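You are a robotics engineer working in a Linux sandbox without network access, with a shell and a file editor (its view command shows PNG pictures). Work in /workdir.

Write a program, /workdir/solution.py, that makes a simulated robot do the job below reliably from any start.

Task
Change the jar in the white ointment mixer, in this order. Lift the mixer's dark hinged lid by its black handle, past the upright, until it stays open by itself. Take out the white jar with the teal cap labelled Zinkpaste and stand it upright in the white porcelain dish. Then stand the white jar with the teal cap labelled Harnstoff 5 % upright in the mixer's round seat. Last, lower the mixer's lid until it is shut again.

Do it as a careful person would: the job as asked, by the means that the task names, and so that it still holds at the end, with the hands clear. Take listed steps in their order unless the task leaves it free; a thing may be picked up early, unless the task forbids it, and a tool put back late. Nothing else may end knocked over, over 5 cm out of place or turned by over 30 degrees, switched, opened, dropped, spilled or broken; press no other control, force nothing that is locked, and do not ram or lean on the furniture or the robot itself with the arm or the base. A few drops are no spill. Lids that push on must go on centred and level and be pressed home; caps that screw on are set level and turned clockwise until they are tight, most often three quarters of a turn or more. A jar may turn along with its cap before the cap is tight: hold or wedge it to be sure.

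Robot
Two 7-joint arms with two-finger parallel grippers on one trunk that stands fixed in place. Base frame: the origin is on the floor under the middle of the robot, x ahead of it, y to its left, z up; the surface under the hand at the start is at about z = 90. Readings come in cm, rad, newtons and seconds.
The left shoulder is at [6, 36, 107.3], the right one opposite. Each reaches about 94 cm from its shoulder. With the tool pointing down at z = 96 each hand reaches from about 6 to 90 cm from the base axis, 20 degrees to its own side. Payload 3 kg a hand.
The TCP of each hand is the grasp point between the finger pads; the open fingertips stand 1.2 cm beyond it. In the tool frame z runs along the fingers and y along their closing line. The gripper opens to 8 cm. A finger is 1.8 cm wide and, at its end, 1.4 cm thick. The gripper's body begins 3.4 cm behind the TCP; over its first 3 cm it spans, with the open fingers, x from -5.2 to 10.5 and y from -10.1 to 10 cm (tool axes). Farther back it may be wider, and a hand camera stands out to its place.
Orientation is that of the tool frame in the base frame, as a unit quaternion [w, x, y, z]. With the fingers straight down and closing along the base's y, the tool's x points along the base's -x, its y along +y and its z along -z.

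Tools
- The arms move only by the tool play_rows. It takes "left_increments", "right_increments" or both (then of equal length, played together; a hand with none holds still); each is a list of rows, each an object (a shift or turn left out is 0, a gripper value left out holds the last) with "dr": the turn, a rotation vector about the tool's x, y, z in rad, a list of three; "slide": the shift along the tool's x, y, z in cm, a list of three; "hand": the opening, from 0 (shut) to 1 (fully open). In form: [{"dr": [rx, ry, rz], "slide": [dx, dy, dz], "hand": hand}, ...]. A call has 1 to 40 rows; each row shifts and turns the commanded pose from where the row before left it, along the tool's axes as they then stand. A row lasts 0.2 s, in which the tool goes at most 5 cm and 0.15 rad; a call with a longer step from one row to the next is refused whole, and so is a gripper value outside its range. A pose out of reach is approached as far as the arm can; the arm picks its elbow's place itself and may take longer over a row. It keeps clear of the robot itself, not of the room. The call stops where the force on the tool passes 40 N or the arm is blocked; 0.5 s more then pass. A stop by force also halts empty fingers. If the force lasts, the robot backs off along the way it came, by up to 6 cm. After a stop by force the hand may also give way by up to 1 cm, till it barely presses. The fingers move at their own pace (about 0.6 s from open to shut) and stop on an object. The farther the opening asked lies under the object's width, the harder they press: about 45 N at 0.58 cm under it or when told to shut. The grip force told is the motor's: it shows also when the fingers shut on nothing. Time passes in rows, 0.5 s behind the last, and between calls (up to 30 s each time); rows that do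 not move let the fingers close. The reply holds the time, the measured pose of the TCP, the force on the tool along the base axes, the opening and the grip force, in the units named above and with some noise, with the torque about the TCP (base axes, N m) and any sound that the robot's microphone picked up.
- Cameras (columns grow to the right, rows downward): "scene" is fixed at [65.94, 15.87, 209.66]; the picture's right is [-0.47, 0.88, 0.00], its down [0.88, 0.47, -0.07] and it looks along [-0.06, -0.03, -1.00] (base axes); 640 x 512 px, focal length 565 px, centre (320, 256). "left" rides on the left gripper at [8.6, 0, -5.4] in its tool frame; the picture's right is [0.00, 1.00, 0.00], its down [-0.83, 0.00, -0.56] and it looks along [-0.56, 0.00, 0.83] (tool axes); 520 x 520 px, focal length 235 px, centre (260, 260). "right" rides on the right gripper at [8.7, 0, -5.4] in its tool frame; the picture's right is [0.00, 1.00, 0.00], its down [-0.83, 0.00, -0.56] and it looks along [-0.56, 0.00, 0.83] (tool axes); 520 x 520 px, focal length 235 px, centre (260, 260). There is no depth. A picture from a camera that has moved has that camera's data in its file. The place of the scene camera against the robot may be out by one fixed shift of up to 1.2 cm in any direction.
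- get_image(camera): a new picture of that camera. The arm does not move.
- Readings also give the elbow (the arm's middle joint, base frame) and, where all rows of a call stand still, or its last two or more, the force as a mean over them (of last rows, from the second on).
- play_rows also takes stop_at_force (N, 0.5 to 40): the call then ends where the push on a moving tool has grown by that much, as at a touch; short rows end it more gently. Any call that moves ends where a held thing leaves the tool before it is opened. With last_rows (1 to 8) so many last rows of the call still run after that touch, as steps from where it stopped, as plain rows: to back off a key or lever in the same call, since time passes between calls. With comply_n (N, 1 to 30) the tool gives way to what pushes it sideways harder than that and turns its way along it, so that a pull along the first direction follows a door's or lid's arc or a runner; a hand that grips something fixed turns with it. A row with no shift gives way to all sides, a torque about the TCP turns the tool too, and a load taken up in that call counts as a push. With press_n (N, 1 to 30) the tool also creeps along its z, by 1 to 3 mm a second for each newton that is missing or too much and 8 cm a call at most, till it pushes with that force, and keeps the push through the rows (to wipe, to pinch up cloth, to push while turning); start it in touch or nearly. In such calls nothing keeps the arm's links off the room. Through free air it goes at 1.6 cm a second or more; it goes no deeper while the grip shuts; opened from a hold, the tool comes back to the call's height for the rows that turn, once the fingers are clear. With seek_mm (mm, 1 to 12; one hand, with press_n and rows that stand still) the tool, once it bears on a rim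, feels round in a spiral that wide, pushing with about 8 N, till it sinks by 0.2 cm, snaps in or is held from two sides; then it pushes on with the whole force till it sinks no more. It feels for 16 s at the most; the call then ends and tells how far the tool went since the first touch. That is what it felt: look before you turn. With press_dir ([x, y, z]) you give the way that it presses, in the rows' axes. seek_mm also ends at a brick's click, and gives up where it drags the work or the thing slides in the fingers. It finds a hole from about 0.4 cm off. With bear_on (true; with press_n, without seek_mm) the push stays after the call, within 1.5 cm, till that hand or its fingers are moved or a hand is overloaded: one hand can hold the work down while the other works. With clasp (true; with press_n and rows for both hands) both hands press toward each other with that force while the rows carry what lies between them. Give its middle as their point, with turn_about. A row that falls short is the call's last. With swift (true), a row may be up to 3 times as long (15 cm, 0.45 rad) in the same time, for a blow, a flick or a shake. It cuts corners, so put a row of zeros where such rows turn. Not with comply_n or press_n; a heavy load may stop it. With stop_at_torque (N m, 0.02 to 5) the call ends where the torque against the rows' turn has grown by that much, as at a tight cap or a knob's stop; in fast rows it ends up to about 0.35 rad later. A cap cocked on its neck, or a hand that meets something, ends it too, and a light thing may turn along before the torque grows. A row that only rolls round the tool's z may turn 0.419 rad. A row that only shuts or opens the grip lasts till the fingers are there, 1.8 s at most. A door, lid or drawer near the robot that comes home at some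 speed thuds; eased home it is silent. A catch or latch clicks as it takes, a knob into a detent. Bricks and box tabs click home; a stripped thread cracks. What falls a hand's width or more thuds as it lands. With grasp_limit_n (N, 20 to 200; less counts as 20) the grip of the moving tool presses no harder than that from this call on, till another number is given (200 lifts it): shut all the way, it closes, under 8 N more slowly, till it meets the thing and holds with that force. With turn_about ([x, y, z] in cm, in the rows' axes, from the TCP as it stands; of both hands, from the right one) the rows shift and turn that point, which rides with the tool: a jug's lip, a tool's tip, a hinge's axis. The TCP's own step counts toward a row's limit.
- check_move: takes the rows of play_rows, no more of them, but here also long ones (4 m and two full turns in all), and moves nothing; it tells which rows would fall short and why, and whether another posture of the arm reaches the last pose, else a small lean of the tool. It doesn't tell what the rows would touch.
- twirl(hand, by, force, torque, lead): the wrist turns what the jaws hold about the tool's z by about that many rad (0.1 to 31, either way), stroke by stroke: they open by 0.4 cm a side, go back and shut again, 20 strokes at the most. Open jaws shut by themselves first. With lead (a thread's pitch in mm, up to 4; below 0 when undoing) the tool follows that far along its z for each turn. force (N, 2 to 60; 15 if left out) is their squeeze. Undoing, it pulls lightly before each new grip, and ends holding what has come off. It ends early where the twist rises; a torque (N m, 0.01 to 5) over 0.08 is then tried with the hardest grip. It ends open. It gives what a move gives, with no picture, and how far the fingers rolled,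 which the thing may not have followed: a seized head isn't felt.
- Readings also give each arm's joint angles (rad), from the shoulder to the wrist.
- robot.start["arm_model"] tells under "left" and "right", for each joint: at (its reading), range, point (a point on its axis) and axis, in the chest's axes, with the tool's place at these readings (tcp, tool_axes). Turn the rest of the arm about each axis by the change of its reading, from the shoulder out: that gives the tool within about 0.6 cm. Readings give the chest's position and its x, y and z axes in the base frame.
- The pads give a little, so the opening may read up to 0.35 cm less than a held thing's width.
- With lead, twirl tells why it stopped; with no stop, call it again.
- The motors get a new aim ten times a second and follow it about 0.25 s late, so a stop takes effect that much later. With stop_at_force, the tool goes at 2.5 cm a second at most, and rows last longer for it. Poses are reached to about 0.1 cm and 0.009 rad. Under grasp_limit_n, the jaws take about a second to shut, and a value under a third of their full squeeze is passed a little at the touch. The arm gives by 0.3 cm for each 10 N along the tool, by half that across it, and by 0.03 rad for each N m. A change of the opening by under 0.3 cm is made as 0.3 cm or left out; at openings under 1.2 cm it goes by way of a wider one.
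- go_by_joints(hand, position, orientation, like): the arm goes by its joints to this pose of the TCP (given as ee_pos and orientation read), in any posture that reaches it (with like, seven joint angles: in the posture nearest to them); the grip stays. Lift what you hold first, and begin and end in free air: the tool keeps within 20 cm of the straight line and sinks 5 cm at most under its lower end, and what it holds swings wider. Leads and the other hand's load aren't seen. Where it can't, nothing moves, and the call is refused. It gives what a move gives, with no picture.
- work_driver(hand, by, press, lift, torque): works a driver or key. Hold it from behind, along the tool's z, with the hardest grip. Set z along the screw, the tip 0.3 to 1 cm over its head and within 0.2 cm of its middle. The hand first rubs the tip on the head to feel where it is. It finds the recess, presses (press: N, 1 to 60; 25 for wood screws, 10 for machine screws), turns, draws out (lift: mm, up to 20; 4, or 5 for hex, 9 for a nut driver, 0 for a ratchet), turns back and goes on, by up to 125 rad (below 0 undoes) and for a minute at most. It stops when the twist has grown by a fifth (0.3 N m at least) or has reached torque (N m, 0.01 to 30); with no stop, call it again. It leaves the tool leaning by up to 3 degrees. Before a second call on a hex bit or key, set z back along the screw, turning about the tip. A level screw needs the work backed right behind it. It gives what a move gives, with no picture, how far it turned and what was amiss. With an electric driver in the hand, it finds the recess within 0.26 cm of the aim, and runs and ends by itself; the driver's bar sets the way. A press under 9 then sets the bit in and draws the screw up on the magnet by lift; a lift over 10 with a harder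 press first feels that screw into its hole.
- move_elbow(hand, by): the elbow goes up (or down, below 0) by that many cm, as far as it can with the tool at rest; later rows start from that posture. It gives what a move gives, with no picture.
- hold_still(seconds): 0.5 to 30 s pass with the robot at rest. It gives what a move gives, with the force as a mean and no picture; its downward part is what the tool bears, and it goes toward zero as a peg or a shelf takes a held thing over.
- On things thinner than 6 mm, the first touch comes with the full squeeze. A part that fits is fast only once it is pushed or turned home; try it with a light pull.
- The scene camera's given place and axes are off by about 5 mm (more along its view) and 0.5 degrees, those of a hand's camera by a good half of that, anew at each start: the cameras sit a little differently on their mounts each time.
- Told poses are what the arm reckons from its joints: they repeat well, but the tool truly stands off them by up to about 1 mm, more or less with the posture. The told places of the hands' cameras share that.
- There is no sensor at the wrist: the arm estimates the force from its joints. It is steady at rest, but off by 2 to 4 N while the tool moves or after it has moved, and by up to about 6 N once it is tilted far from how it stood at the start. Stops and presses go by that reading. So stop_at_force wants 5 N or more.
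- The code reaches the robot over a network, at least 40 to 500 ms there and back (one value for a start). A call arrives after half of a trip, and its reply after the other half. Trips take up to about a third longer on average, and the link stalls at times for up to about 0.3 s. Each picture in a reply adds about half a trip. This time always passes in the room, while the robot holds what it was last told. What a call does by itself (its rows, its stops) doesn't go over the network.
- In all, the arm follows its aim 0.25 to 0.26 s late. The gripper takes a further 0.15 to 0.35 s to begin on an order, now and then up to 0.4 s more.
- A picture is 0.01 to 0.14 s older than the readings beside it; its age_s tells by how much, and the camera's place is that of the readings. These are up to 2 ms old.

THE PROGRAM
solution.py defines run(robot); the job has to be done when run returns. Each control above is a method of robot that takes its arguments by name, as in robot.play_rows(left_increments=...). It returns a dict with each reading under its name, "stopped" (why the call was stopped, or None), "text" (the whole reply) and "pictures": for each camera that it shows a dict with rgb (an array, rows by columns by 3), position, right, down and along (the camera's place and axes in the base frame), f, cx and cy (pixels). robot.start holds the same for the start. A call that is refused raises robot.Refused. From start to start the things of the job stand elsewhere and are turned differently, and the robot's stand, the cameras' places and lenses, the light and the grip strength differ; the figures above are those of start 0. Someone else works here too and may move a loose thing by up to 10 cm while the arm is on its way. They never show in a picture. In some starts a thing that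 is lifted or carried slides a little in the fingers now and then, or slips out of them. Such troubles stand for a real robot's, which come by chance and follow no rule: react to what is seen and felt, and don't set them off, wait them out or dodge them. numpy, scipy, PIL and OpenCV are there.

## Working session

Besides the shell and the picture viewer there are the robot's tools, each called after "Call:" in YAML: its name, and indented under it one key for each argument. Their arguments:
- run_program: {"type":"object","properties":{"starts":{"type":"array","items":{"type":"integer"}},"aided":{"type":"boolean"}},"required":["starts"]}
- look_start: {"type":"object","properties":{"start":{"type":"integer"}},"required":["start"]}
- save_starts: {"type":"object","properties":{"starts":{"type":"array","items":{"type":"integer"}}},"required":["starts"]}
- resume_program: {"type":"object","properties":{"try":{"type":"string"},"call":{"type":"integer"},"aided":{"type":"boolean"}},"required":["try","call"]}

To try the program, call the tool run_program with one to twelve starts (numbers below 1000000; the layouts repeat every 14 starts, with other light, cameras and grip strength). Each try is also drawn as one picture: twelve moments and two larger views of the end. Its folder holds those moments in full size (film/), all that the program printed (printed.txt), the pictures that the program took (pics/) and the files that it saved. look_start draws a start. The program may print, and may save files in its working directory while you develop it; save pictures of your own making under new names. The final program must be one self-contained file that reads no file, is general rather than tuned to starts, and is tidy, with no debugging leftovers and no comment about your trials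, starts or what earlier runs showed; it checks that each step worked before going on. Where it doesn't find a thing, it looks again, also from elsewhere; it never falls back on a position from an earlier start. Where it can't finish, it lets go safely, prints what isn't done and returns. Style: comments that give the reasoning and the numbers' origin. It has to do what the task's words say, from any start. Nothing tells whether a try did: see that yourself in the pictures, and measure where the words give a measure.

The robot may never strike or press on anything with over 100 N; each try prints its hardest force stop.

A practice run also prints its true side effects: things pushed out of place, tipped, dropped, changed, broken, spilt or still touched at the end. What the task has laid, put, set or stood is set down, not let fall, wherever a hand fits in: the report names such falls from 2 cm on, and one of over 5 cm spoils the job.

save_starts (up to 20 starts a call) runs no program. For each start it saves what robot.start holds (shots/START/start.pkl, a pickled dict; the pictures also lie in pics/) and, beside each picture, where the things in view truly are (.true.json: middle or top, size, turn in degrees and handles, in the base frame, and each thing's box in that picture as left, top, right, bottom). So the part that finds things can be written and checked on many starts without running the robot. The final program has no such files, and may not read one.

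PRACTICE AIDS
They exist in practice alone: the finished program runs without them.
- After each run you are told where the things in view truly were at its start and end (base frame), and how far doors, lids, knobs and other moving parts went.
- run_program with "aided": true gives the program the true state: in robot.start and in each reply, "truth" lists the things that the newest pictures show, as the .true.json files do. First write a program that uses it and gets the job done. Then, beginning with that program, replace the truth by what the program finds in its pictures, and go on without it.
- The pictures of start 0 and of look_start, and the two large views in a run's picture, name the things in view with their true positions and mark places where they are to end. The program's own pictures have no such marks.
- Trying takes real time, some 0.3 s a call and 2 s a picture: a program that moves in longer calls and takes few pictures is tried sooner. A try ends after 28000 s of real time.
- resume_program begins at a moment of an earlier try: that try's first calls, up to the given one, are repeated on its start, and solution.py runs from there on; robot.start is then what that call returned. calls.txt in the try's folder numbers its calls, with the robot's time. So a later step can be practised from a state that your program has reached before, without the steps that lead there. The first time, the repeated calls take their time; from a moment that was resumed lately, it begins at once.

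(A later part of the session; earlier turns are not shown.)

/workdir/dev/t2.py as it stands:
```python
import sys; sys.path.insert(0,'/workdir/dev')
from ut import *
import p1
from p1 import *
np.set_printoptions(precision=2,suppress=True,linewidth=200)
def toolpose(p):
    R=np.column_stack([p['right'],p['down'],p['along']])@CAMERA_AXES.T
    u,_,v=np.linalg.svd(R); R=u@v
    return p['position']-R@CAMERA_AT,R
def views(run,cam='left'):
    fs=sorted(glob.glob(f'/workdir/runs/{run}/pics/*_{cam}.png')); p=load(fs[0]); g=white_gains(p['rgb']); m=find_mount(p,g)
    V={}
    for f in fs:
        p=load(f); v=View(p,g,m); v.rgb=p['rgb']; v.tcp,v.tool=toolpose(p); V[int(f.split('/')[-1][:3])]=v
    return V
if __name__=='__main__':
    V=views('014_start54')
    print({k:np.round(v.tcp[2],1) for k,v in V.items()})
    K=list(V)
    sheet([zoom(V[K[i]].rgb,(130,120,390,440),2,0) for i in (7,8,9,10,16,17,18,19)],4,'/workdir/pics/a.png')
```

```bash
cd /workdir; sed -n 420,860p solution.py
```

```text
    def at(self, points):
        return self.top + np.asarray(points, float) @ self.axes.T

    def grasp(self, slant, heading, twist=0):
        """The hand's pose with the fingers at slant to the jar's axis, and the hand twisted about them.

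        The deeper the hold, the farther the jar can slide without being lost. The cap has to stay 0.35 cm from the
        palm, and past 2.7 cm the open fingertips would meet the rim of the dish. Square fingers are for a jar that
        lies close to something, with the camera turned away from that: they keep 1.5 cm to its side of the middle.
        """
        axes, s = self.axes @ leaning(slant, heading) @ turn(Z, twist), np.radians(abs(slant))
        if slant == SQUARE:
            return self.at(-JAR_HEIGHT / 2 * Z) + axes @ [1.5, 0, -PAD], axes
        depth = min(2.7, (PALM + PAD - 0.35 - JAR_RADIUS * np.sin(s)) / np.cos(s))
        return self.at(-depth * Z) - PAD * axes[:, 2], axes

    def refined(self, views, height_spread=0.1, reaches=WIDE):
        """Fitted to the outline of the teal cap. Gives the jar and that outline's support in each view."""
        def behind_body(view):
            eye = (view.eye - self.top) @ self.axes
            return np.flatnonzero((CAP[:, 2] < -1) & (CAP[:, :2] @ eye[:2] < 0))

        outlines = [Outline(view, view.jade, lambda x: Jar(x).at(CAP), 0.1, behind_body(view)) for view in views]
        spread = [2, 2, height_spread] if self.stands else [2, 2, 2, 20, 20]
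        place, support = fit(outlines, self.place[:len(spread)], spread, reaches)
        return Jar(place), support

    def likeness(self, view):
        """From 0 to 1, how well the view has the cap's colour on the cap and not on the body."""
        face = rings((1, 0), (2.2, 0), n=24)
        side = rings(*((JAR_RADIUS, -depth) for depth in (0.4, 1.1, 2.7, 4.2, 5.2, 6.2, 7.2)), n=24)
        points, normals = np.vstack([face, side]), np.vstack([face * 0 + Z, unit(side * [1, 1, 0])])
        px = view.pixel(self.at(points))
        facing = np.sum(unit(view.eye - self.at(points)) * (normals @ self.axes.T), axis=1)
        weight = np.maximum(facing, 0) * (sample(view.free, px) > 0.99) + 1e-6
        teal, cap = np.nan_to_num(sample(view.cap.astype(np.float32), px)), points[:, 2] > -2
        return np.average(teal[cap], weights=weight[cap]) * (1 - np.average(teal[~cap], weights=weight[~cap]))


def teal_patches(view, level):
    """The points on this level where the view shows a patch of a cap's colour and of about its size."""
    points = [(view.on_level(middle, level), area) for middle, area in view.patches(view.cap, 100)]
    return [point for point, area in points
            if 0.15 < area / np.pi * ((point - view.eye) @ view.axes[:, 2] / (JAR_RADIUS * view.f)) ** 2 < 3]


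def spot_jars(view, floor):
    """Gives (support, top) for each jar that stands on this height."""
    fits = [Jar(point + Z).refined([view]) for point in teal_patches(view, floor + JAR_HEIGHT - 1)]
    return [(support[0], jar.top) for jar, support in fits if support[0] > 0.7]


def make_out_jar(views, near, floor):
    """The jar on floor whose cap is near this point, however it lies, from views from several sides. Else None."""
    across = []         # for each view that shows the cap: the projection across the line of sight, and the eye
    for view in views:
        points = [p for p in teal_patches(view, near[2]) if apart(p, near) < 7]
        if points:
            ray = unit(min(points, key=lambda p: apart(p, near)) - view.eye)
            across.append((np.eye(3) - np.outer(ray, ray), view.eye))
    if len(across) < 2:
        return None
    middle = near + np.linalg.lstsq(sum(a for a, _ in across), sum(a @ (eye - near) for a, eye in across), 1e-3)[0]
    # The cap's outline is much the same from above and from below, so many leans are tried and the colours decide.
    leans = [lean * turn(Z, heading)[:2, 0] for lean in (15, 35, 55, 90) for heading in range(0, 360, 30)]
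    # From below only the cap's near side shows, so its middle may be a centimetre or so farther off.
    guesses = [[Jar([*(middle + 0.7 * Jar([0, 0, 0, *lean]).axes[:, 2] - lower * Z), *lean]) for lower in (0, 1, 2)]
               for lean in leans]
    fits = [max(jars, key=lambda jar: sum(jar.likeness(view) for view in views)).refined(views) for jars in guesses]
    score, jar = max(((np.mean(support * [jar.likeness(view) for view in views]), jar) for jar, support in fits),
                     key=lambda pair: pair[0])
    # The shade in the empty seat is almost a cap's colour, but a jar with its cap there would be sunk in the floor.
    if score < 0.4 or jar.at(JAR)[:, 2].min() < floor - 1.5:
        return None
    return Jar(jar.top) if jar.lean < 6 else jar


class Load:
    """A jar in the fingers: the top of its cap and its axes, both in tool axes.

    The camera rides with the hand, so the ribs, ring and print on the jar's near side stay put in the picture
    unless the jar slides. Between two flat pads it can only shift along them and swing about the closing line.
    """

    def __init__(self, arm, jar, view):
        eye = (view.eye - jar.top) @ jar.axes
        facing, distance = np.radians(bearing(eye)), max(np.hypot(eye[0], eye[1]), JAR_RADIUS)
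        self.side_in_view = distance > 2 * JAR_RADIUS       # from nearer its axis the cap hides the rest
        # The cap with its ring, and the top of the label; the neck between them is clear and shows the room.
        levels = [(JAR_RADIUS, d) for d in np.arange(0.1, 2.15, 0.05)] + [(2.88, d) for d in np.arange(3, 4.3, 0.05)]
        spots = [(r, facing + a, d) for r, d in levels for a in np.radians(np.linspace(-55, 55, 45))]
        # That pattern looks much the same from nearer or farther off; strips across the cap's two flanks tell which.
        flank = np.arccos(JAR_RADIUS / distance)
        spots += list(box(JAR_RADIUS + np.linspace(-0.4, 0.4, 17), [facing - flank, facing + flank],
                          np.arange(0.2, 1.3, 0.07)))
        skin = [[r * np.cos(a), r * np.sin(a), -d] for r, a, d in spots]
        centred = [1, 0, 1]             # the closing jaws have drawn the jar to their middle
        self.top = self.first_top = (jar.top - arm.position) @ arm.axes * centred
        self.axes = self.first_axes = arm.axes.T @ jar.axes
        self.skin = self.at(skin)
        self.slide = np.zeros(3)        # toward the camera, down, and the swing in tens of degrees
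        self.pattern = self.read(arm, view, self.slide)

    def at(self, points):
        return self.top + np.asarray(points, float) @ self.axes.T

    def moved(self, points, slide):
        middle, up = self.skin.mean(0), self.first_axes[:, 2]
        return (points - middle) @ turn(Y, 10 * slide[2]).T + middle + slide[0] * np.cross(up, Y) - slide[1] * up

    def read(self, arm, view, slide):
        """Brightness and colour of the skin, each brought to mean 0 and length 1."""
        px = view.pixel(arm.position + self.moved(self.skin, slide) @ arm.axes.T)
        values = np.nan_to_num([np.log(sample(view.light, px)), sample(view.jade, px)])
        values -= values.mean(1, keepdims=True)
        return values / (np.linalg.norm(values, axis=1, keepdims=True) + 1e-9)

    def follow(self, arm, view):
        """Bring top and axes up to date. They stay as they are if the pattern is not to be found."""
        def mismatch(slide):
            return 1 - np.sum(self.read(arm, view, slide) * self.pattern) / 2

        def settle(start):
            simplex = start + np.vstack([np.zeros(3), np.diag([0.2, 0.08, 0.3])])
            return minimize(mismatch, start, method="Nelder-Mead",
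                            options={"initial_simplex": simplex, "xatol": 0.01, "fatol": 1e-3})

        if not self.side_in_view:
            return
        best = settle(self.slide)
        if best.fun > 0.12:             # more than grain and changing light account for: search the whole travel
            grid = box([-1.6, -0.8, 0, 0.8], np.arange(-1.5, 4.5, 0.12), np.arange(-3, 3.1, 1))
            best = min([best] + [settle(s) for s in sorted(grid, key=mismatch)[:4]], key=lambda r: r.fun)
        if best.fun < 0.33:             # the flanks' background alone may cost 0.25
            self.slide = best.x
            self.top = self.moved(self.first_top, best.x)
            self.axes = turn(Y, 10 * best.x[2]) @ self.first_axes


# ---------------------------------------------------------------- the arms

class Arm:
    """One arm with its gripper and camera. A pose is (position, axes) of the TCP in the base frame."""

    def __init__(self, robot, side):
        self.robot, self.side = robot, side
        self.sign = 1 if side == "left" else -1
        self.shoulder = SHOULDER * [1, self.sign, 1]
        self.note(robot.start)
        self.home = robot.start[side + "_joint angles"]
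        self.cramped = False
        picture = robot.start["pictures"][side]
        self.gains = white_gains(picture["rgb"])
        self.mount = None
        self.load = None
        self.first_view = self.view(picture)

    def note(self, reply):
        w, x, y, z = reply[self.side + "_orientation"]
        self.position = np.array(reply[self.side + "_ee_pos"], float)
        self.axes = Rotation.from_quat([x, y, z, w]).as_matrix()
        self.width = reply[self.side + "_width"]

    @property
    def pose(self):
        return self.position, self.axes

    def holds(self):
        """Whether the jaws are kept apart by a jar, be it only by its edge, or by its two ends."""
        return JAR_RADIUS < self.width < JAR_HEIGHT + 0.2

    def rows(self, way, step, swing):
        poses = strides([self.pose, *way], step, swing)
        return [{"slide": ((q - p) @ a).tolist(), "dr": Rotation.from_matrix(a.T @ b).as_rotvec().tolist()}
                for (p, a), (q, b) in zip(poses, poses[1:])] or [{}]

    def reaches(self, *way):
        """Whether the joints and the other arm allow this way."""
        try:
            reply = self.robot.check_move(**{self.side + "_increments": self.rows(way, 100, 0.6)})
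        except self.robot.Refused:
            return False
        return "fall short" not in reply["text"]

    def play(self, rows, **options):
        """True if all rows ran without a stop."""
        for first in range(0, len(rows), 40):
            reply = self.robot.play_rows(**{self.side + "_increments": rows[first:first + 40]}, **options)
            self.note(reply)
            if self.load and abs(self.width - 2 * JAR_RADIUS) > 0.4:
                self.note(self.robot.hold_still(seconds=0.6))       # empty jaws take that long to shut
                if not self.holds():
                    raise Dropped
            self.cramped = "out of reach" in reply["text"]          # such a row ends the call, but is not a stop
            if reply["stopped"] or self.cramped:
                return False
        return True

    def move(self, *way, step=4.0, swing=0.12, grip=None, stop=None):
        """Go straight from pose to pose, step cm and swing rad to a row. True unless something stopped the hand."""
        rows = self.rows(way, step, swing)
        if grip is not None:
            rows[0]["hand"] = grip
        return self.play(rows, **({"stop_at_force": stop} if stop else {}))

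    def go(self, *way, **options):
        """A move through free air, which has to arrive."""
        self.move(*way, **options)
        if np.linalg.norm(self.position - way[-1][0]) > 0.3:
            self.move(way[-1], step=1.0, stop=15)
        if np.linalg.norm(self.position - way[-1][0]) > 1.0:
            raise (Cramped if self.cramped else Trouble)(f"the {self.side} hand was held up on its way")

    def unwind(self):
        """Take a posture like the first one, with the hand where it is. That needs 20 cm of free air all round."""
        x, y, z, w = Rotation.from_matrix(self.axes).as_quat().tolist()
        with suppress(self.robot.Refused):
            self.note(self.robot.go_by_joints(hand=self.side, position=self.position.tolist(),
                                              orientation=[w, x, y, z], like=self.home))

    def grip(self, opening, force=200):
        self.play([{"hand": opening}], grasp_limit_n=force)

    def view(self, picture):
        if self.mount is None and self.width > 7.9:
            self.mount = find_mount(picture, self.gains)
        view = View(picture, self.gains, self.mount)
        finger = np.vstack([box([-1.1, 1.1], [-0.1, 1.6], [1.4]), box([-1.2, 1.2], [-0.1, 2.9], [-3.6])])
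        solids = [(finger + Y * self.width / 2) * [1, side, 1] for side in (-1, 1)]
        solids.append(box([-2, 2.4], [-10, 10], [-3.3, -8]))
        for solid in solids:
            view.hide(self.position + solid @ self.axes.T)
        return view

    def look(self):
        """A new view. With a jar in the fingers it also shows how that sits in them now."""
        view = self.view(self.robot.get_image(camera=self.side)["pictures"][self.side])
        if self.load:
            self.load.follow(self, view)
            view.hide(self.position + self.load.at(1.1 * JAR) @ self.axes.T)
        return view

    def line(self, position):
        return bearing(position - self.shoulder)

    def roll(self, position, axes):
        """How far the hand is turned from the arm's own line. The last joint's travel is centred 45 degrees inward."""
        centre = -45 * self.sign
        return (bearing(axes[:, 1]) - 90 - self.line(position) - centre + 180) % 360 - 180 + centre

    def spare_reach(self, position, axes):
        """How much farther the arm could stretch in this pose."""
        to_wrist = position - WRIST_BACK * axes[:, 2] - self.shoulder
        along = to_wrist @ axes[:, 2]
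        return ARM_LENGTH - np.hypot(along, np.sqrt(to_wrist @ to_wrist - along ** 2) - WRIST_ASIDE)

    def within_reach(self, position, axes):
        """This pose, drawn in toward the shoulder as far as the arm needs."""
        inward = (self.shoulder - position) * [1, 1, 0] / apart(self.shoulder, position)
        nearer = (position + way * inward for way in np.arange(0, apart(self.shoulder, position), 0.5))
        return next((p for p in nearer if self.spare_reach(p, axes) > 0.5), position), axes


# ---------------------------------------------------------------- the lid

class Lid:
    """Works the mixer's lid with one arm.

    The gap under the handle's bar, 2.45 cm, takes the two shut fingers (1.9 cm) but not an open pair, and once
    the lid stands up the handle lies behind it, under a shelf. So the shut fingers keep about one tilt all the
    way: they hook under the bar, and as the lid turns the bar rolls round onto their tips. The bar cannot get
    past the tips nor the hood's front edge past the fingers, so the lid is held in both directions.
    """

    TOP = 92.0          # farther on the fingertips lose the bar and the wrist comes within 1 cm of the shelf
    BALANCE = 71.0      # the lid's weight stands over the hinge here, so it stays without being held
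    STEEPEST = 142.0    # lid angle plus tilt at which the tips still cover 0.3 cm of the bar

    def __init__(self, arm, mixer):
        self.arm, self.mixer = arm, mixer

    def handle_pose(self, angle, tilt, back=0.0, slack=0.0):
        """The shut fingers on the bar; back draws them out along themselves, slack keeps them off it sideways."""
        axes = leaning(tilt, self.mixer.heading)
        bar = self.mixer.at(BAR, angle)
        # Across the fingers: beside the bar if the hood's edge leaves room, else just clear of that edge.
        room = (self.mixer.at(HOOD_EDGE, angle) - bar) @ axes[:, 0]
        across = room - FINGER - np.interp(angle + tilt, [130, self.STEEPEST], [0.3, 0.15])
        if across >= FINGER + BAR_RADIUS:
            # Hooked, with the tips 1 cm past the bar; less as the room runs out.
            beyond = min(1.0, 2.5 * (across - FINGER - BAR_RADIUS))
            across = min(across, FINGER + BAR_RADIUS + slack)
        else:
            beyond = -np.sqrt(max(BAR_RADIUS ** 2 - max(abs(across) - FINGER, 0) ** 2, 0))
            across -= slack
        return bar + axes @ [across, 0, beyond - TIP - back], axes

    def handle_tilt(self, angle):
        """The tilt for this lid angle: 50 passes under the shelf, more if the reach asks it. None if none will do."""
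        for tilt in np.arange(np.interp(angle, [0, 30], [45, 50]), self.STEEPEST - angle + 0.1, 0.5):
            if self.arm.spare_reach(*self.handle_pose(angle, tilt)) > 0:
                return tilt
        return None

    def handle_arc(self, start, end):
        angles = np.linspace(start, end, 2 + int(abs(end - start) / 1.5))[1:]
        return [self.handle_pose(angle, self.handle_tilt(angle)) for angle in angles]

    def wall_pose(self, angle, back=0.0):
        """The jaws astride the hood's left wall, tilted so that the hand stays clear of its front wall."""
        axes = leaning(np.interp(angle, [66, FULLY_OPEN], [76, 62]), self.mixer.heading)
        return self.mixer.at(HOOD_WALL, angle) - back * axes[:, 2], axes

    def angle(self):
        # These places are outside the lid's sweep, and have all of the hood in view at any angle.
        for point, tilt in (([-21, 0, 27], 40), ([-21, -8, 27], 40), ([-29, 0, 18], 55)):
            self.arm.go(self.mixer.pose(point, tilt), grip=0.0)
            angle = self.mixer.lid_angle(self.arm.look())
            if angle is not None:
                return angle
        raise Trouble("the lid is not to be made out")

    def take_handle(self, angle):
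        tilt = self.handle_tilt(angle)
        self.arm.go(self.handle_pose(angle, tilt, 6, 0.4), step=3, grip=0.0)
        return self.arm.move(self.handle_pose(angle, tilt, 0.5, 0.4), self.handle_pose(angle, tilt, 0, 0.05),
                             step=0.5, stop=15)

    def leave_handle(self):
        """Straight out along the fingers, until their tips are 1.5 cm clear of the hood's edge."""
        self.arm.move((self.arm.position - 5 * self.arm.axes[:, 2], self.arm.axes), step=0.5, stop=20)

    def lift(self, angle, top):
        # The catch may take 25 N, which is 30 N square to the sloping fingers; past it the lid takes 3 N.
        free = min(max(angle, 6.0), top)
        if self.take_handle(angle) and self.arm.move(*self.handle_arc(angle, free), step=0.3, stop=34):
            self.arm.move(*self.handle_arc(free, top), step=0.6, stop=20)
        self.leave_handle()

    def lower(self, angle, overshoot):
        # The lid comes to rest on its catch at 2 degrees. The fingertips, 0.5 cm over the hood, then press it
        # home: each degree of overshoot is 0.35 cm, and the arm gives about 0.2 cm for 10 N.
        near = min(angle, 4.0)
        if self.take_handle(angle) and self.arm.move(*self.handle_arc(angle, near), step=0.6, stop=20):
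            self.arm.move(*self.handle_arc(near, -overshoot), step=0.15, stop=30)
            self.arm.move(self.handle_pose(0.5, self.handle_tilt(0), 0.5), step=0.5)
        self.leave_handle()

    def guide(self, angle, goal):
        """Turn the lid by its side wall, for the stretch where the handle is out of reach behind it."""
        arm, gate = self.arm, self.mixer.pose([-19, HOOD_WALL[1], 23], 60)
        arm.go(gate, self.wall_pose(angle, 5), step=2.5, swing=0.07, grip=0.4)
        if arm.move(self.wall_pose(angle), step=0.5, stop=15):
            arm.grip(0.0, 20)
            if 0.15 < arm.width < 0.9:      # the sheet is 0.5 cm thick
                arm.move(*(self.wall_pose(a) for a in np.linspace(angle, goal, 10)[1:]), step=0.5, stop=18)
            arm.grip(0.4)
        arm.move((arm.position - 5 * arm.axes[:, 2], arm.axes), step=1)
        arm.go(gate, step=2.5, swing=0.07)

    def open(self):
        top = next((a for a in np.arange(self.TOP, 0, -1) if self.handle_tilt(a) is not None), 0)
        for _ in range(5):
            angle = self.angle()
            if angle > FULLY_OPEN - 3:
                return
            if angle < min(top - 5, 80):
                self.lift(angle, top)
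            elif angle > 60:
                self.guide(angle, FULLY_OPEN - 0.5)     # a stiff hinge holds it short of its stop
            else:
                break
        raise Trouble("the lid does not stay open")

    def shut(self):
        overshoot = 2.5
        for _ in range(6):
            angle = self.angle()
            if angle < 0.8:
                return
            if angle > self.BALANCE + 6 or self.handle_tilt(angle) is None:
                self.guide(angle, self.BALANCE)
            else:
                self.lower(angle, overshoot)
                overshoot = min(overshoot + 0.7, 4.0)
        raise Trouble("the lid does not shut")


# ---------------------------------------------------------------- the job

HOVER = 9.0             # from this far above, the camera sees a place whole, and the jar clears the dish's rim
HEADROOM = 4.0          # under a carried jar: as far as it can slide before it is lost
# Slants of the fingers to the jar's axis. A small one gives the deepest hold and keeps the camera high, a large one
# reaches farther. A jar on its side is taken with the hand over its cap and stood up with the hand beside it.
SLANTS = (10, 15, 20, 25, 30, 35)
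ANY_SLANTS = (10, 25, -10, 35, -25, -40, -55, 45, -65, 55, -75, 65)
# Past these tilts the wrist or the camera would come down on the bench. A jar held at a greater slant is set down
# leaning by the rest, up to 20 degrees; it rights itself from twice that.
FLATTEST = (-55, 45)
STEPS = ["open the lid", "stand the Zinkpaste jar in the dish", "stand the Harnstoff jar in the seat", "shut the lid"]


def raised(pose, height):
    """The pose that much higher, square to the closing line so that the open fingers stay on their sides of a jar."""
    position, axes = pose
    return position + height * unit(Z - axes[2, 1] * axes[:, 1]), axes


def by_the_side(start, end):
    """A point, in mixer axes, by which a way between the well and the bench keeps off the keys. None if it does so.

    A jar that fell on the key panel could switch the mixer on, and would bounce toward the bench's edge.
    """
    inner, outer = sorted((start, end), key=lambda point: apart(point, SEAT))
    if apart(inner, SEAT) < 12 and outer[0] < -22 and abs(outer[1]) > 14:
        return np.array([-20, 17 * np.sign(outer[1]), (start[2] + end[2]) / 2])
    return None


class Job:
    def __init__(self, robot):
        self.robot = robot
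        self.arms = [Arm(robot, "left"), Arm(robot, "right")]
        self.arm = self.arms[0]                     # the one at work; the other is parked
        self.scene_gains = white_gains(robot.start["pictures"]["scene"]["rgb"])
        self.mixer = self.dish = None
        self.jar = self.other_jar = None            # the one that is dealt with and the other, as last seen
        self.sightings = []                         # the views in which the jar was last made out
        self.balks = []                             # the poses in which the hand was stopped on its way down to it
        self.done = 0

    # ---- moving among the things

    def clearance(self, position, axes, fingers=1):
        """The hand's least distance from all but the jar that it is after, that of the fingers times fingers."""
        if self.mixer is None:
            return np.inf
        points = position + np.vstack([HAND, OPEN_FINGERS]) @ axes.T
        gaps = self.mixer.distances(points)
        rims = [(self.mixer.at(SEAT + SEAT_DEPTH * Z), 3.35, 3.75)]         # middle, inner and outer radius
```

```bash
cd /workdir; sed -n 860,1292p solution.py; cat dev/t30.py
```

```text
        rims = [(self.mixer.at(SEAT + SEAT_DEPTH * Z), 3.35, 3.75)]         # middle, inner and outer radius
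        rims += [(self.dish + DISH_DEPTH * Z, 5.65, DISH_RADIUS)] if self.dish is not None else []
        rims += [(self.other_jar.top, 0, JAR_RADIUS)] if self.other_jar else []
        for middle, inner, outer in rims:
            x, y, z = (points - middle).T
            radius = np.hypot(x, y)
            gaps = np.minimum(gaps, np.hypot(radius - np.clip(radius, inner, outer), np.maximum(z, 0)))
        return min(gaps[:len(HAND)].min(), fingers * gaps[len(HAND):].min())

    def route(self, start, end):
        """Up, across and down; nearer to the robot where the straight way brushes the open lid or leaves the reach."""
        arm, mixer = self.arm, self.mixer
        (p, a), (q, b) = start, end
        spin = arm.line(q) + arm.roll(q, b) - arm.line(p) - arm.roll(p, a)
        if mixer is None or (apart(p, q) < 2 and np.trace(a.T @ b) > 2.9):
            return [end]
        # An empty hand keeps the height of a loaded one, which takes it over a jar in the seat as well.
        hang = max([5.0] + ([-(arm.load.at(JAR) @ axes[2]).min() for axes in (a, b)] if arm.load else []))
        over = [np.maximum(mixer.local(point), [-np.inf, -np.inf, RIM + HEADROOM + hang]) for point in (p, q)]
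        for limit in (np.inf, -12, -20, -28):
            near = [np.minimum(point, [limit, np.inf, np.inf]) for point in over]
            way = [(over[0], a), (near[0], a), (near[1], b), (over[1], b)]
            middle = by_the_side(*near) if arm.load and limit == np.inf else None
            if middle is not None or abs(spin) > 120:       # the shorter way round might pass the last joint's stop
                way.insert(2, (np.mean(near, 0) if middle is None else middle, turn(Z, spin / 2) @ a))
            way = [arm.within_reach(mixer.at(point), axes) for point, axes in way]
            if all(self.clearance(*pose) > 1.5 and arm.spare_reach(*pose) > -0.5 for pose in strides(way, 2, 0.15)):
                break
        return way + [end]

    def travel(self, pose):
        try:
            self.take_route(pose)
        except Cramped:         # over many turns of the hand the elbow may wander until a joint is at its end
            self.park()
            self.arm.unwind()
            self.take_route(pose)

    def take_route(self, pose):
        """A row takes a jar 2.5 cm and an empty hand 4 cm, but neither by more than half the room that is left.

        The arm stops 0.25 s late, so at that pace a contact stays far under 100 N. An empty hand opens on its way.
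        """
        arm = self.arm
        fine, way = strides([arm.pose, *self.route(arm.pose, pose)], 0.5, 0.015), []
        while len(fine) > 1:
            room = min(self.clearance(*ahead) for ahead in fine[:9:4])
            fine = fine[int(np.clip(room, 1, min(5 if arm.load else 8, len(fine) - 1))):]
            way.append(fine[0])
        arm.go(*way or [pose], grip=None if arm.load else 1.0)

    def park(self):
        """High over the bench's front edge, before its own shoulder, where the arm is in nobody's way."""
        arm = self.arm
        self.take_route((np.array([36, 32 * arm.sign, BENCH + 48]), arm.axes if arm.load else leaning(0)))

    def change_to(self, arm):
        if arm is not self.arm:
            self.park()
            self.arm = arm

    # ---- looking about

    def ever_wider(self):
        """Views of the bench, the cheap ones first, then from places high enough to clear everything on it."""
        arm = self.arm
        yield from (each.look() for each in sorted(self.arms, key=lambda each: each is not arm))
        yield View(self.robot.get_image(camera="scene")["pictures"]["scene"], self.scene_gains)
        for x, y in ((56, 10), (60, 35), (50, -8), (48, 25)):
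            position = np.array([x, y * arm.sign, BENCH + 38])
            self.travel(arm.within_reach(position, arm.axes if arm.load else leaning(0)))
            yield arm.look()

    def find_mixer(self):
        found = [hit for arm in self.arms for hit in spot_mixer(arm.first_view)]
        found = found or next(filter(None, map(spot_mixer, self.ever_wider())), None)
        if not found:
            raise Trouble("the mixer is nowhere to be seen")
        mixer = max(found, key=lambda hit: hit[0])[1]
        self.arms.sort(key=lambda arm: apart(arm.shoulder, mixer.hinge))
        arm, self.arm = self.arms
        self.change_to(arm)
        # Three ever closer views, the last as near to the handle as the camera is to the fingers it is set by.
        views = []
        for point, tilt, opening in (([-28, -6, 24], 0, 1.0), ([-20, 0, 16.5], 0, 1.0), ([-25, 0, 12.5], 40, 0.0)):
            arm.go(mixer.pose(point, tilt), grip=opening)
            views.append(arm.look())
            mixer, support = mixer.refined(views, [1, 1, 1, 2])
        if arm.mount is None or support[:2].min() < 0.6:
            raise Trouble("the lid's handle cannot be placed closely enough")
        self.mixer = mixer
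        return views[:2] + [arm.first_view for arm in self.arms]

    def search(self, views, spot, name):
        """The place that most views agree on. Unless two of those given show the thing, more are taken."""
        found = [hit for view in views for hit in spot(view, self.mixer.bench)]
        more = self.ever_wider()
        while sum(support for support, _ in found) < 1.5 and (view := next(more, None)):
            found += spot(view, self.mixer.bench)
        if not found:
            raise Trouble(f"{name} is nowhere to be seen")
        return max((place for _, place in found), key=lambda p: sum(s for s, q in found if apart(p, q) < 3))

    def find_dish(self):
        for view in self.ever_wider():
            places = [place for _, place in spot_dish(view, self.mixer.bench) if apart(place, self.dish) < 20]
            if places:
                self.dish = min(places, key=lambda place: apart(place, self.dish))
                return
        raise Trouble("the dish is nowhere to be seen")

    def find_jar(self):
        """The jar nearest to where it last was: it may have been pushed, or have dropped, tipped and rolled."""
        well, bench = self.mixer.at(SEAT)[2], self.mixer.bench

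        def floor_at(point):
            x, y, _ = self.mixer.local(point)
            return well if -28.5 < x < 1.5 and abs(y) < 14 else bench

        def travelled(pair):
            # Either jar may have been pushed by 10 cm, so being out of view counts for a little more than that.
            return sum(12 if p is None else apart(p, jar.top) for p, jar in zip(pair, (self.jar, self.other_jar)))

        tried = []
        for view in self.ever_wider():
            # The middle of a cap is 3 to 7 cm up, as the jar lies or stands.
            points = [p for floor in (well, bench) for p in teal_patches(view, floor + 5) if floor_at(p) == floor]
            _, other = min(permutations(points + [None, None], 2), key=travelled)
            for near in sorted(points, key=lambda p: apart(p, self.jar.top)):
                if apart(near, self.jar.top) < 40 and all(p is None or apart(near, p) > 4.5 for p in tried + [other]):
                    tried.append(near)
                    views = list(islice(self.views_of(near), 3))
                    jar = make_out_jar(views, near, floor_at(near))
                    if jar and apart(jar.top, self.other_jar.top) > 2:
                        self.jar, self.sightings = jar, views
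                        return
        raise Trouble("the jar is nowhere to be seen")

    def views_of(self, point):
        """Views of a point from all round and 10 cm over it, or as near as is clear, where the mixer leaves it open."""
        line, up_and_out = self.arm.line(point), Z - self.mixer.axes[:, 0]
        for offset in ([3, 7], [-4, 0], [3, -7], [-4, -11], [-4, 11], [10, -8], [10, 8], [3, -14], [3, 14]):
            position = point + turn(Z, line) @ [*offset, 10]
            poses = (self.arm.within_reach(position + way / 2 * up_and_out, leaning(5, line)) for way in range(50))
            for position, axes in islice((pose for pose in poses if self.clearance(*pose) > 2), 1):
                gaps = self.mixer.distances(np.linspace(point, position + axes @ CAMERA_AT, 20))
                if gaps.min() > min(gaps[0], JAR_RADIUS) - 0.3 and gaps[1:].min() > 0:
                    self.travel((position, axes))
                    yield self.arm.look()

    # ---- choosing a hold

    def heading_for(self, arm, jar, slant, spare=0.0, twist=0):
        """The heading round the jar from which the hand comes down to it most naturally. None if from none."""
        options = []
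        for heading in range(0, 360, 10):
            pose = jar.grasp(slant, heading, twist)
            roll, tilt = arm.roll(*pose), tilt_of(pose[1])
            # A tipped jar may lie against anything, so a hold within 30 degrees of two balked ones is given up.
            balks = sum(apart(p, pose[0]) < 2 and np.trace(axes.T @ pose[1]) > 2.73 for p, axes in self.balks)
            if abs(roll + 45 * arm.sign) < 165 and abs(pose[1][2, 1]) < 0.5 and (jar.stands or tilt < 50 and balks < 2):
                poses = [raised(pose, height) for height in (0, 2, HOVER)]
                if min(arm.spare_reach(*p) for p in poses) > spare:
                    options.append((abs(roll) + 2 * tilt, heading, poses))
        # The fingers come down by close views, to a millimetre or two, so a fifth of the room will do for them.
        for room in (2.5, 1.5, 0.8):
            for _, heading, poses in sorted(options, key=lambda option: option[0]):
                if all(self.clearance(*p, fingers=5) > room for p in poses):
                    return heading
        return None

    def plan(self, jar, floor):
        """An arm and a slant that serve both for this standing jar and for its place on floor. None if none do."""
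        for arm in self.arms:
            for spare in (4.0, 2.0, 0.0):
                for slant in SLANTS:
                    if all(self.heading_for(arm, end, slant, spare) is not None for end in (jar, Jar.on(floor))):
                        return arm, slant
        return None

    def bare_spots(self):
        """Spots on the bench with 7 cm of bare top all round, the nearest first, each with a view that shows it."""
        mixer = self.mixer
        # No nearer to the bench's edge than the mixer itself stands.
        spots = sorted(mixer.at(box([-30, -25, -20], np.arange(-50, 51, 4), [-HINGE_HEIGHT])),
                       key=lambda spot: apart(spot, self.jar.top))
        for view in self.ever_wider():
            view.hide(mixer.at(box([-28.5, 1.5], [-14, 14], [-HINGE_HEIGHT, RIM])))
            yield from ((spot, view) for spot in spots if is_bare(view, spot + rings((7, 0)), mixer.bench))

    def has_way(self, taken, put, view):
        """Whether the arm can go to the one pose and on to the other, and finds the bench bare under the hand there."""
        hand = put[0] + HAND @ put[1].T
        low_parts = np.vstack([put[0], hand[hand[:, 2] < self.mixer.bench + 9]])
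        way = [*self.route(self.arm.pose, raised(taken, HOVER)), taken, *self.route(taken, raised(put, HOVER)), put]
        return is_bare(view, low_parts, self.mixer.bench) and self.arm.reaches(*way)

    def first_arm(self, holds):
        """Of these (slant, twist), those that one arm can take on the jar, each with its pose. It goes to work."""
        for arm in self.arms:
            headings = [(*hold, self.heading_for(arm, self.jar, hold[0], twist=hold[1])) for hold in holds]
            found = [(s, t, self.jar.grasp(s, heading, t)) for s, t, heading in headings if heading is not None]
            if found:
                self.change_to(arm)
                return found
        return []

    def plan_stopover(self, goal):
        """A slant and a spot on the bench to stand the jar on, from which it can go on to goal. None if none do."""
        holds = self.first_arm([(slant, 0) for slant in ANY_SLANTS])
        for spot, view in self.bare_spots() if holds else []:
            stood = Jar.on(spot)
            for slant, _, taken in holds if self.plan(stood, goal) else []:
                tilt = np.clip(slant, *FLATTEST)
                heading = self.heading_for(self.arm, stood, tilt, 1.0)
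                if heading is not None and self.has_way(taken, stood.grasp(tilt, heading), view):
                    return slant, spot
        return None

    def plan_laying(self):
        """A twist of square fingers, and the pose in which they lay the jar in the open, its cap toward the robot.

        A quarter twist takes the jar by its two ends, with just 0.2 cm to spare at each, so that comes last.
        """
        holds = [] if self.jar.stands else self.first_arm([(SQUARE, twist) for twist in (0, 180, 90, 270)])
        if not holds:
            raise Trouble("the jar cannot be fetched from where it is")
        for spot, view in self.bare_spots():
            laid = Jar.lying_on(spot, self.arm.line(spot) + 180)
            if any(self.heading_for(self.arm, laid, slant, 2.0) is not None for slant in ANY_SLANTS):
                for _, twist, taken in holds:
                    heading = self.heading_for(self.arm, laid, SQUARE, 1.0, twist)
                    if heading is not None and self.has_way(taken, put := laid.grasp(SQUARE, heading, twist), view):
                        return twist, put
        raise Trouble("there is no free spot for the jar")

    # ---- one jar

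    def pick(self, slant, twist=0):
        """Take the jar. False if it is not as it was last seen."""
        earlier = [] if self.jar.stands else self.sightings     # one view alone does not fix a tipped jar's place
        arm, views = self.arm, list(earlier)
        heading = self.heading_for(arm, self.jar, slant, twist=twist)

        def over_jar(height):
            return raised(self.jar.grasp(slant, heading, twist), height)

        self.travel(over_jar(HOVER))
        # Look, and come down by what was seen: first to where the fingertips are just over the jar, then all the way.
        for leeway, height in ((2.5, 4.5), (0.6, 0)):
            views.append(arm.look())
            seen, support = self.jar.refined(views)
            if support[-1] < 0.5 or apart(seen.top, self.jar.top) > leeway:
                break
            self.jar = seen
            if not arm.move(over_jar(height), step=0.5, stop=10):
                self.balks.append(arm.pose)
                break
        else:
            # From this low the cap's top mirrors the room, so only part of its outline shows; square fingers hide it.
            seen, support = self.jar.refined(earlier + [arm.look()])
            if slant == SQUARE or (support[-1] > 0.35 and apart(seen.top, self.jar.top) < 0.8):
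                arm.grip(0.0)
                if abs(arm.width - (JAR_HEIGHT if twist % 180 else 2 * JAR_RADIUS)) < 0.7:
                    arm.load, self.balks = Load(arm, self.jar, arm.look()), []
                    return True
                arm.grip(1.0)
        arm.move(over_jar(HOVER), step=2)
        return False

    def standing_pose(self, floor):
        """The pose in which the held jar stands on floor; it settles from a few degrees of lean. None if none."""
        load = self.arm.load
        upright = np.clip(np.degrees(np.arctan2(-load.axes[0, 2], -load.axes[2, 2])), *FLATTEST)
        for slant in upright + np.array([0, -3, 3, -6, 6, -9, 9]):
            heading = self.heading_for(self.arm, Jar.on(floor), slant)
            if heading is not None:
                axes = leaning(slant, heading)
                x, y, _ = axes @ load.at(-JAR_HEIGHT * Z)
                return floor - [x, y, (load.at(JAR) @ axes[2]).min()], axes
        return None

    def touch_down(self, position, axes):
        """Lower until the jar bears. True if that is at the height it should be."""
        arm = self.arm
        for _ in range(3):
            height = arm.position[2]
            if arm.move((position - 1.8 * Z, axes), step=0.3, stop=6):
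                return False
            # The force reading wanders by some newtons, so an early stop only counts when it comes again at once.
            if arm.position[2] < position[2] + 0.4 or height - arm.position[2] < 0.15:
                break
        return arm.position[2] < position[2] + 1.0

    def release(self):
        arm = self.arm
        self.jar = Jar(arm.position + arm.axes @ arm.load.top)
        arm.load = None
        arm.grip(1.0)
        arm.move(arm.within_reach(*raised(arm.pose, HOVER)), step=2)

    def put(self, goal, follow=None):
        """Stand the held jar on goal(). follow(view) keeps a loose goal up to date and is False if it has moved.

        False if the jar is still held, because the goal is out of reach or the jar does not go down there.
        """
        heights = [HOVER, DISH_DEPTH + 1, 0]        # at the second the jar's bottom is still 1 cm over any rim
        stage = 0
        for _ in range(12):
            pose = self.standing_pose(goal())
            if pose is None:
                break
            if heights[stage] > 0:
                self.travel(raised(pose, heights[stage]))
            arrived = heights[stage] > 0 or self.touch_down(*pose)
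            view = self.arm.look()
            stage = stage + 1 if (follow is None or follow(view)) and arrived else 0
            if stage == len(heights):
                self.release()
                return True
        return False

    def carry(self, arm, slant, goal, follow=None):
        """True if the jar was taken and set down on goal(). Else it is not held, and has to be looked for."""
        self.change_to(arm)
        fallback = self.jar.at(-JAR_HEIGHT * Z) if self.jar.stands else goal()
        if not self.pick(slant):
            return False
        try:
            try:
                # Straight out of its place, and see how it hangs before it has to pass over anything.
                arm.go(raised(arm.pose, SEAT_DEPTH + HEADROOM), step=2.5)
                arm.look()
                return self.put(goal, follow)
            finally:
                if arm.load and arm.holds() and not self.put(lambda: fallback):
                    raise Trouble("the jar cannot be set down")
        except Dropped:
            print("The jar slipped from the fingers.")
            self.release()
            return False

    def lay_aside(self):
        """Move a tipped jar that leaves the hand no room to stand it up."""
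        twist, put = self.plan_laying()
        if self.pick(SQUARE, twist):
            try:
                self.arm.go(raised(self.arm.pose, HOVER), step=2.5)
                self.travel(raised(put, HEADROOM))
                if not self.touch_down(*put):
                    raise Trouble("the jar cannot be laid down")
            except Dropped:
                print("The jar slipped from the fingers.")
            self.release()

    def follow_dish(self, view):
        seen, support = fit_dish([view], self.dish)
        if support > 0.4 and apart(seen, self.dish) < 2:
            shift, self.dish = apart(seen, self.dish), seen
            return shift < 0.6
        self.find_dish()
        return False

    def is_placed(self, goal, follow):
        """Whether the jar is seen upright on goal(), from over it."""
        self.travel(self.arm.within_reach(*raised((self.jar.top - 2.5 * Z, self.arm.axes), HOVER)))
        view = self.arm.look()
        seen, support = self.jar.refined([view], 0.5)
        view.hide(seen.at(1.1 * JAR))
        if follow:
            follow(view)
        self.jar = seen if support[0] > 0.7 else self.jar
        # The seat leaves a jar 0.4 cm of play; on the dish's sloping side its top would be farther off than this.
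        off = seen.at(-JAR_HEIGHT * Z) - goal()
        return support[0] > 0.7 and np.hypot(off[0], off[1]) < 1.0 and abs(off[2]) < 0.6

    def bring(self, goal, follow=None):
        """Stand the jar on goal(); by way of the bench if it has tipped, or if no one arm reaches both places."""
        for _ in range(10):
            if self.jar.stands and (plan := self.plan(self.jar, goal())):
                if self.carry(*plan, goal, follow) and self.is_placed(goal, follow):
                    return
            elif stopover := self.plan_stopover(goal()):
                slant, spot = stopover
                self.carry(self.arm, slant, lambda: spot)
            else:
                self.lay_aside()
            self.find_jar()
        raise Trouble("the jar does not stay in its place")

    # ---- the whole

    def work(self):
        views = self.find_mixer()
        seat, lid = self.mixer.at(SEAT), Lid(self.arm, self.mixer)
        self.dish = self.search(views, spot_dish, "the dish")
        # The Zinkpaste jar is shut in the mixer, so the one jar that stands on the bench is the Harnstoff jar.
        self.jar, self.other_jar = Jar.on(seat), Jar(self.search(views, spot_jars, "the Harnstoff jar"))
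        into_dish = (lambda: self.dish, self.follow_dish)
        lid.open()
        self.done = 1
        self.bring(*into_dish)
        self.done, self.jar, self.other_jar = 2, self.other_jar, self.jar
        self.bring(lambda: seat)
        # The dish has been out of sight meanwhile, and the Zinkpaste jar still has to stand in it.
        self.done, self.jar, self.other_jar = 3, self.other_jar, self.jar
        if not self.is_placed(*into_dish):
            self.find_jar()
            self.bring(*into_dish)
        self.change_to(lid.arm)
        lid.shut()
        self.done = 4
        self.park()

    def let_go(self):
        """Set down whatever is held, by touch, and draw the hand back."""
        arm = self.arm
        if arm.load and arm.holds():
            arm.load = None
            arm.move((arm.position * [1, 1, 0] + (BENCH + 2) * Z, arm.axes), step=0.4, stop=8)
        arm.load = None
        arm.grip(1.0 if arm.width > 2 else 0.4)
        arm.move((arm.position - 8 * arm.axes[:, 2], arm.axes), step=1, stop=15)


def run(robot):
    job = Job(robot)
    try:
        job.work()
        print("The jar is changed and the lid is shut.")
    except Exception as trouble:        # whatever it is, the hand must not be left holding or pressing
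        job.let_go()
        print(f"Stopped: {trouble}. Not done: {'; '.join(STEPS[job.done:]) or 'parking the hand'}.")
from t2 import *
import os
ims=[]
for d in sorted(glob.glob('/workdir/runs/%s_*'%sys.argv[1])):
    if 'is changed' not in open(d+'/printed.txt').read(): continue
    fs=sorted(glob.glob(d+'/pics/*_left.png')); P=[]
    for f in fs:
        p=json.load(open(f[:-3]+'json')); p={k:np.array(p[k],float) for k in('position','right','down','along')}; P.append(toolpose(p)[0])
    low=[i for i,p in enumerate(P) if p[0]>68 and p[1]>22 and 104<p[2]<110.5][-1]
    a,b=(load(fs[i])['rgb'] for i in (low,low+1))
    im=np.vstack([cv2.resize(a[200:460,150:370][::-1,::-1],(176,208)),cv2.resize(b[100:320,150:370],(176,176))]).copy()
    cv2.putText(im,d.split('start')[-1],(3,200),0,0.6,(255,255,0),2); ims.append(im)
sheet(ims,6,'/workdir/pics/a.png')
```

```bash
cd /workdir/dev; python t30.py 049; cmp ../solution.py solution_v6_clean.py && echo same
```

```text
same
```

View /workdir/runs/049_start122/film.png

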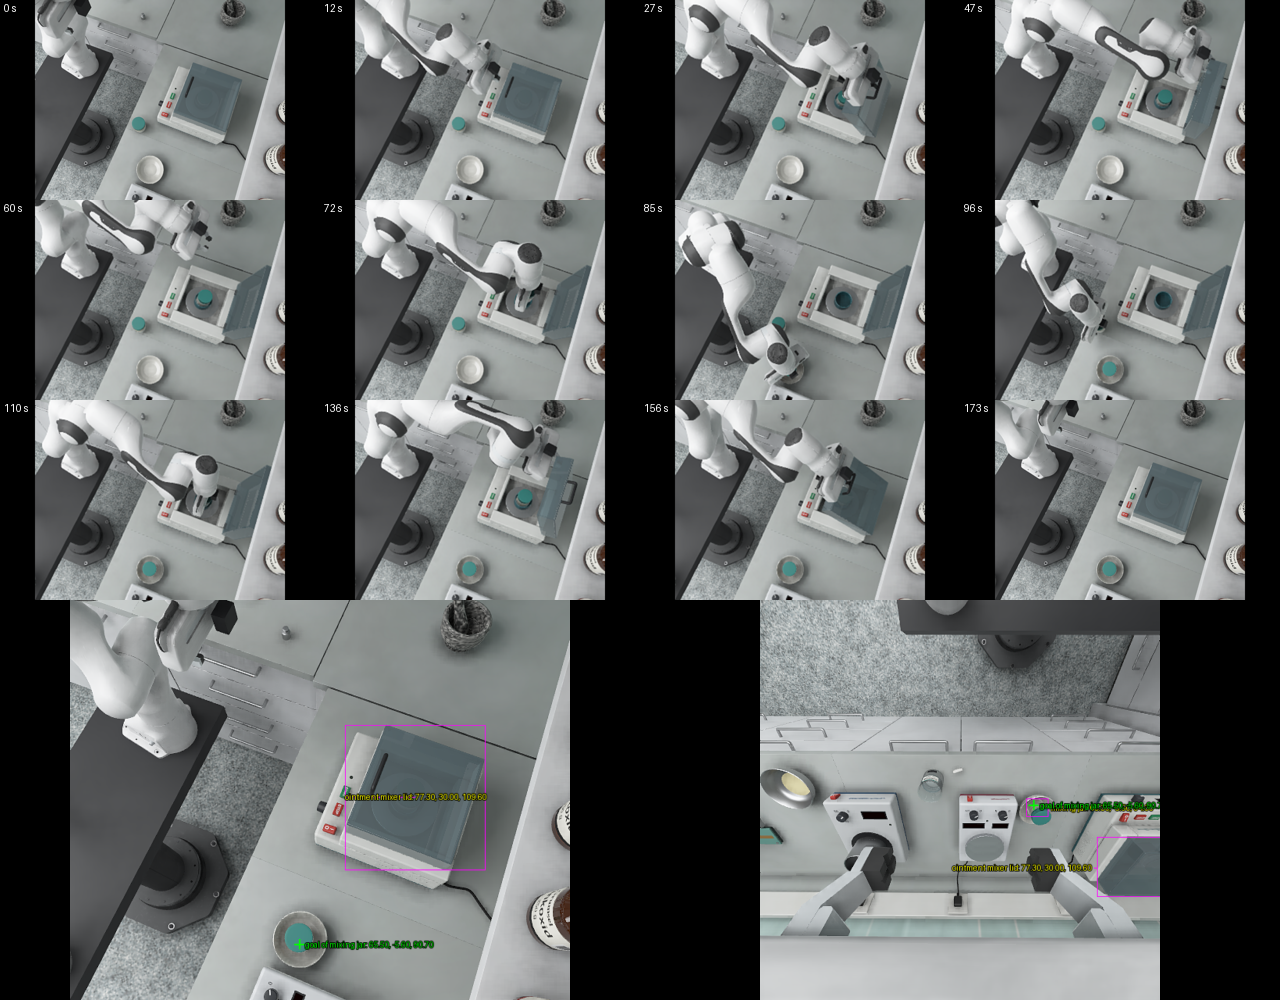

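View /workdir/pics/a.png

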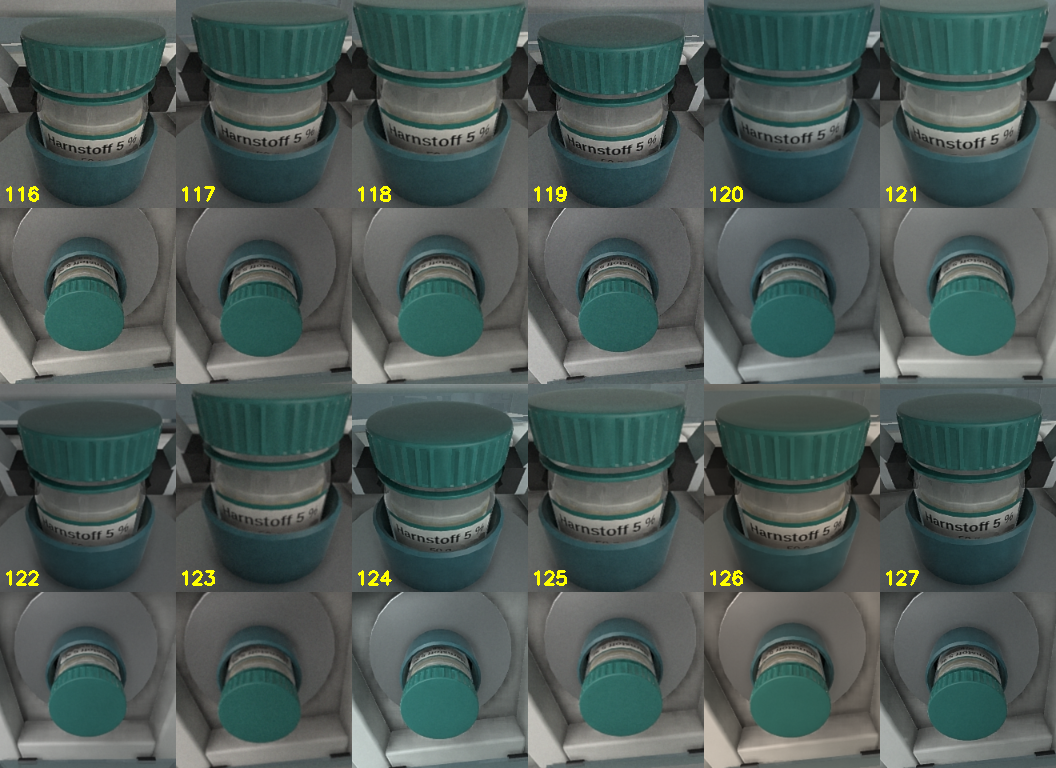

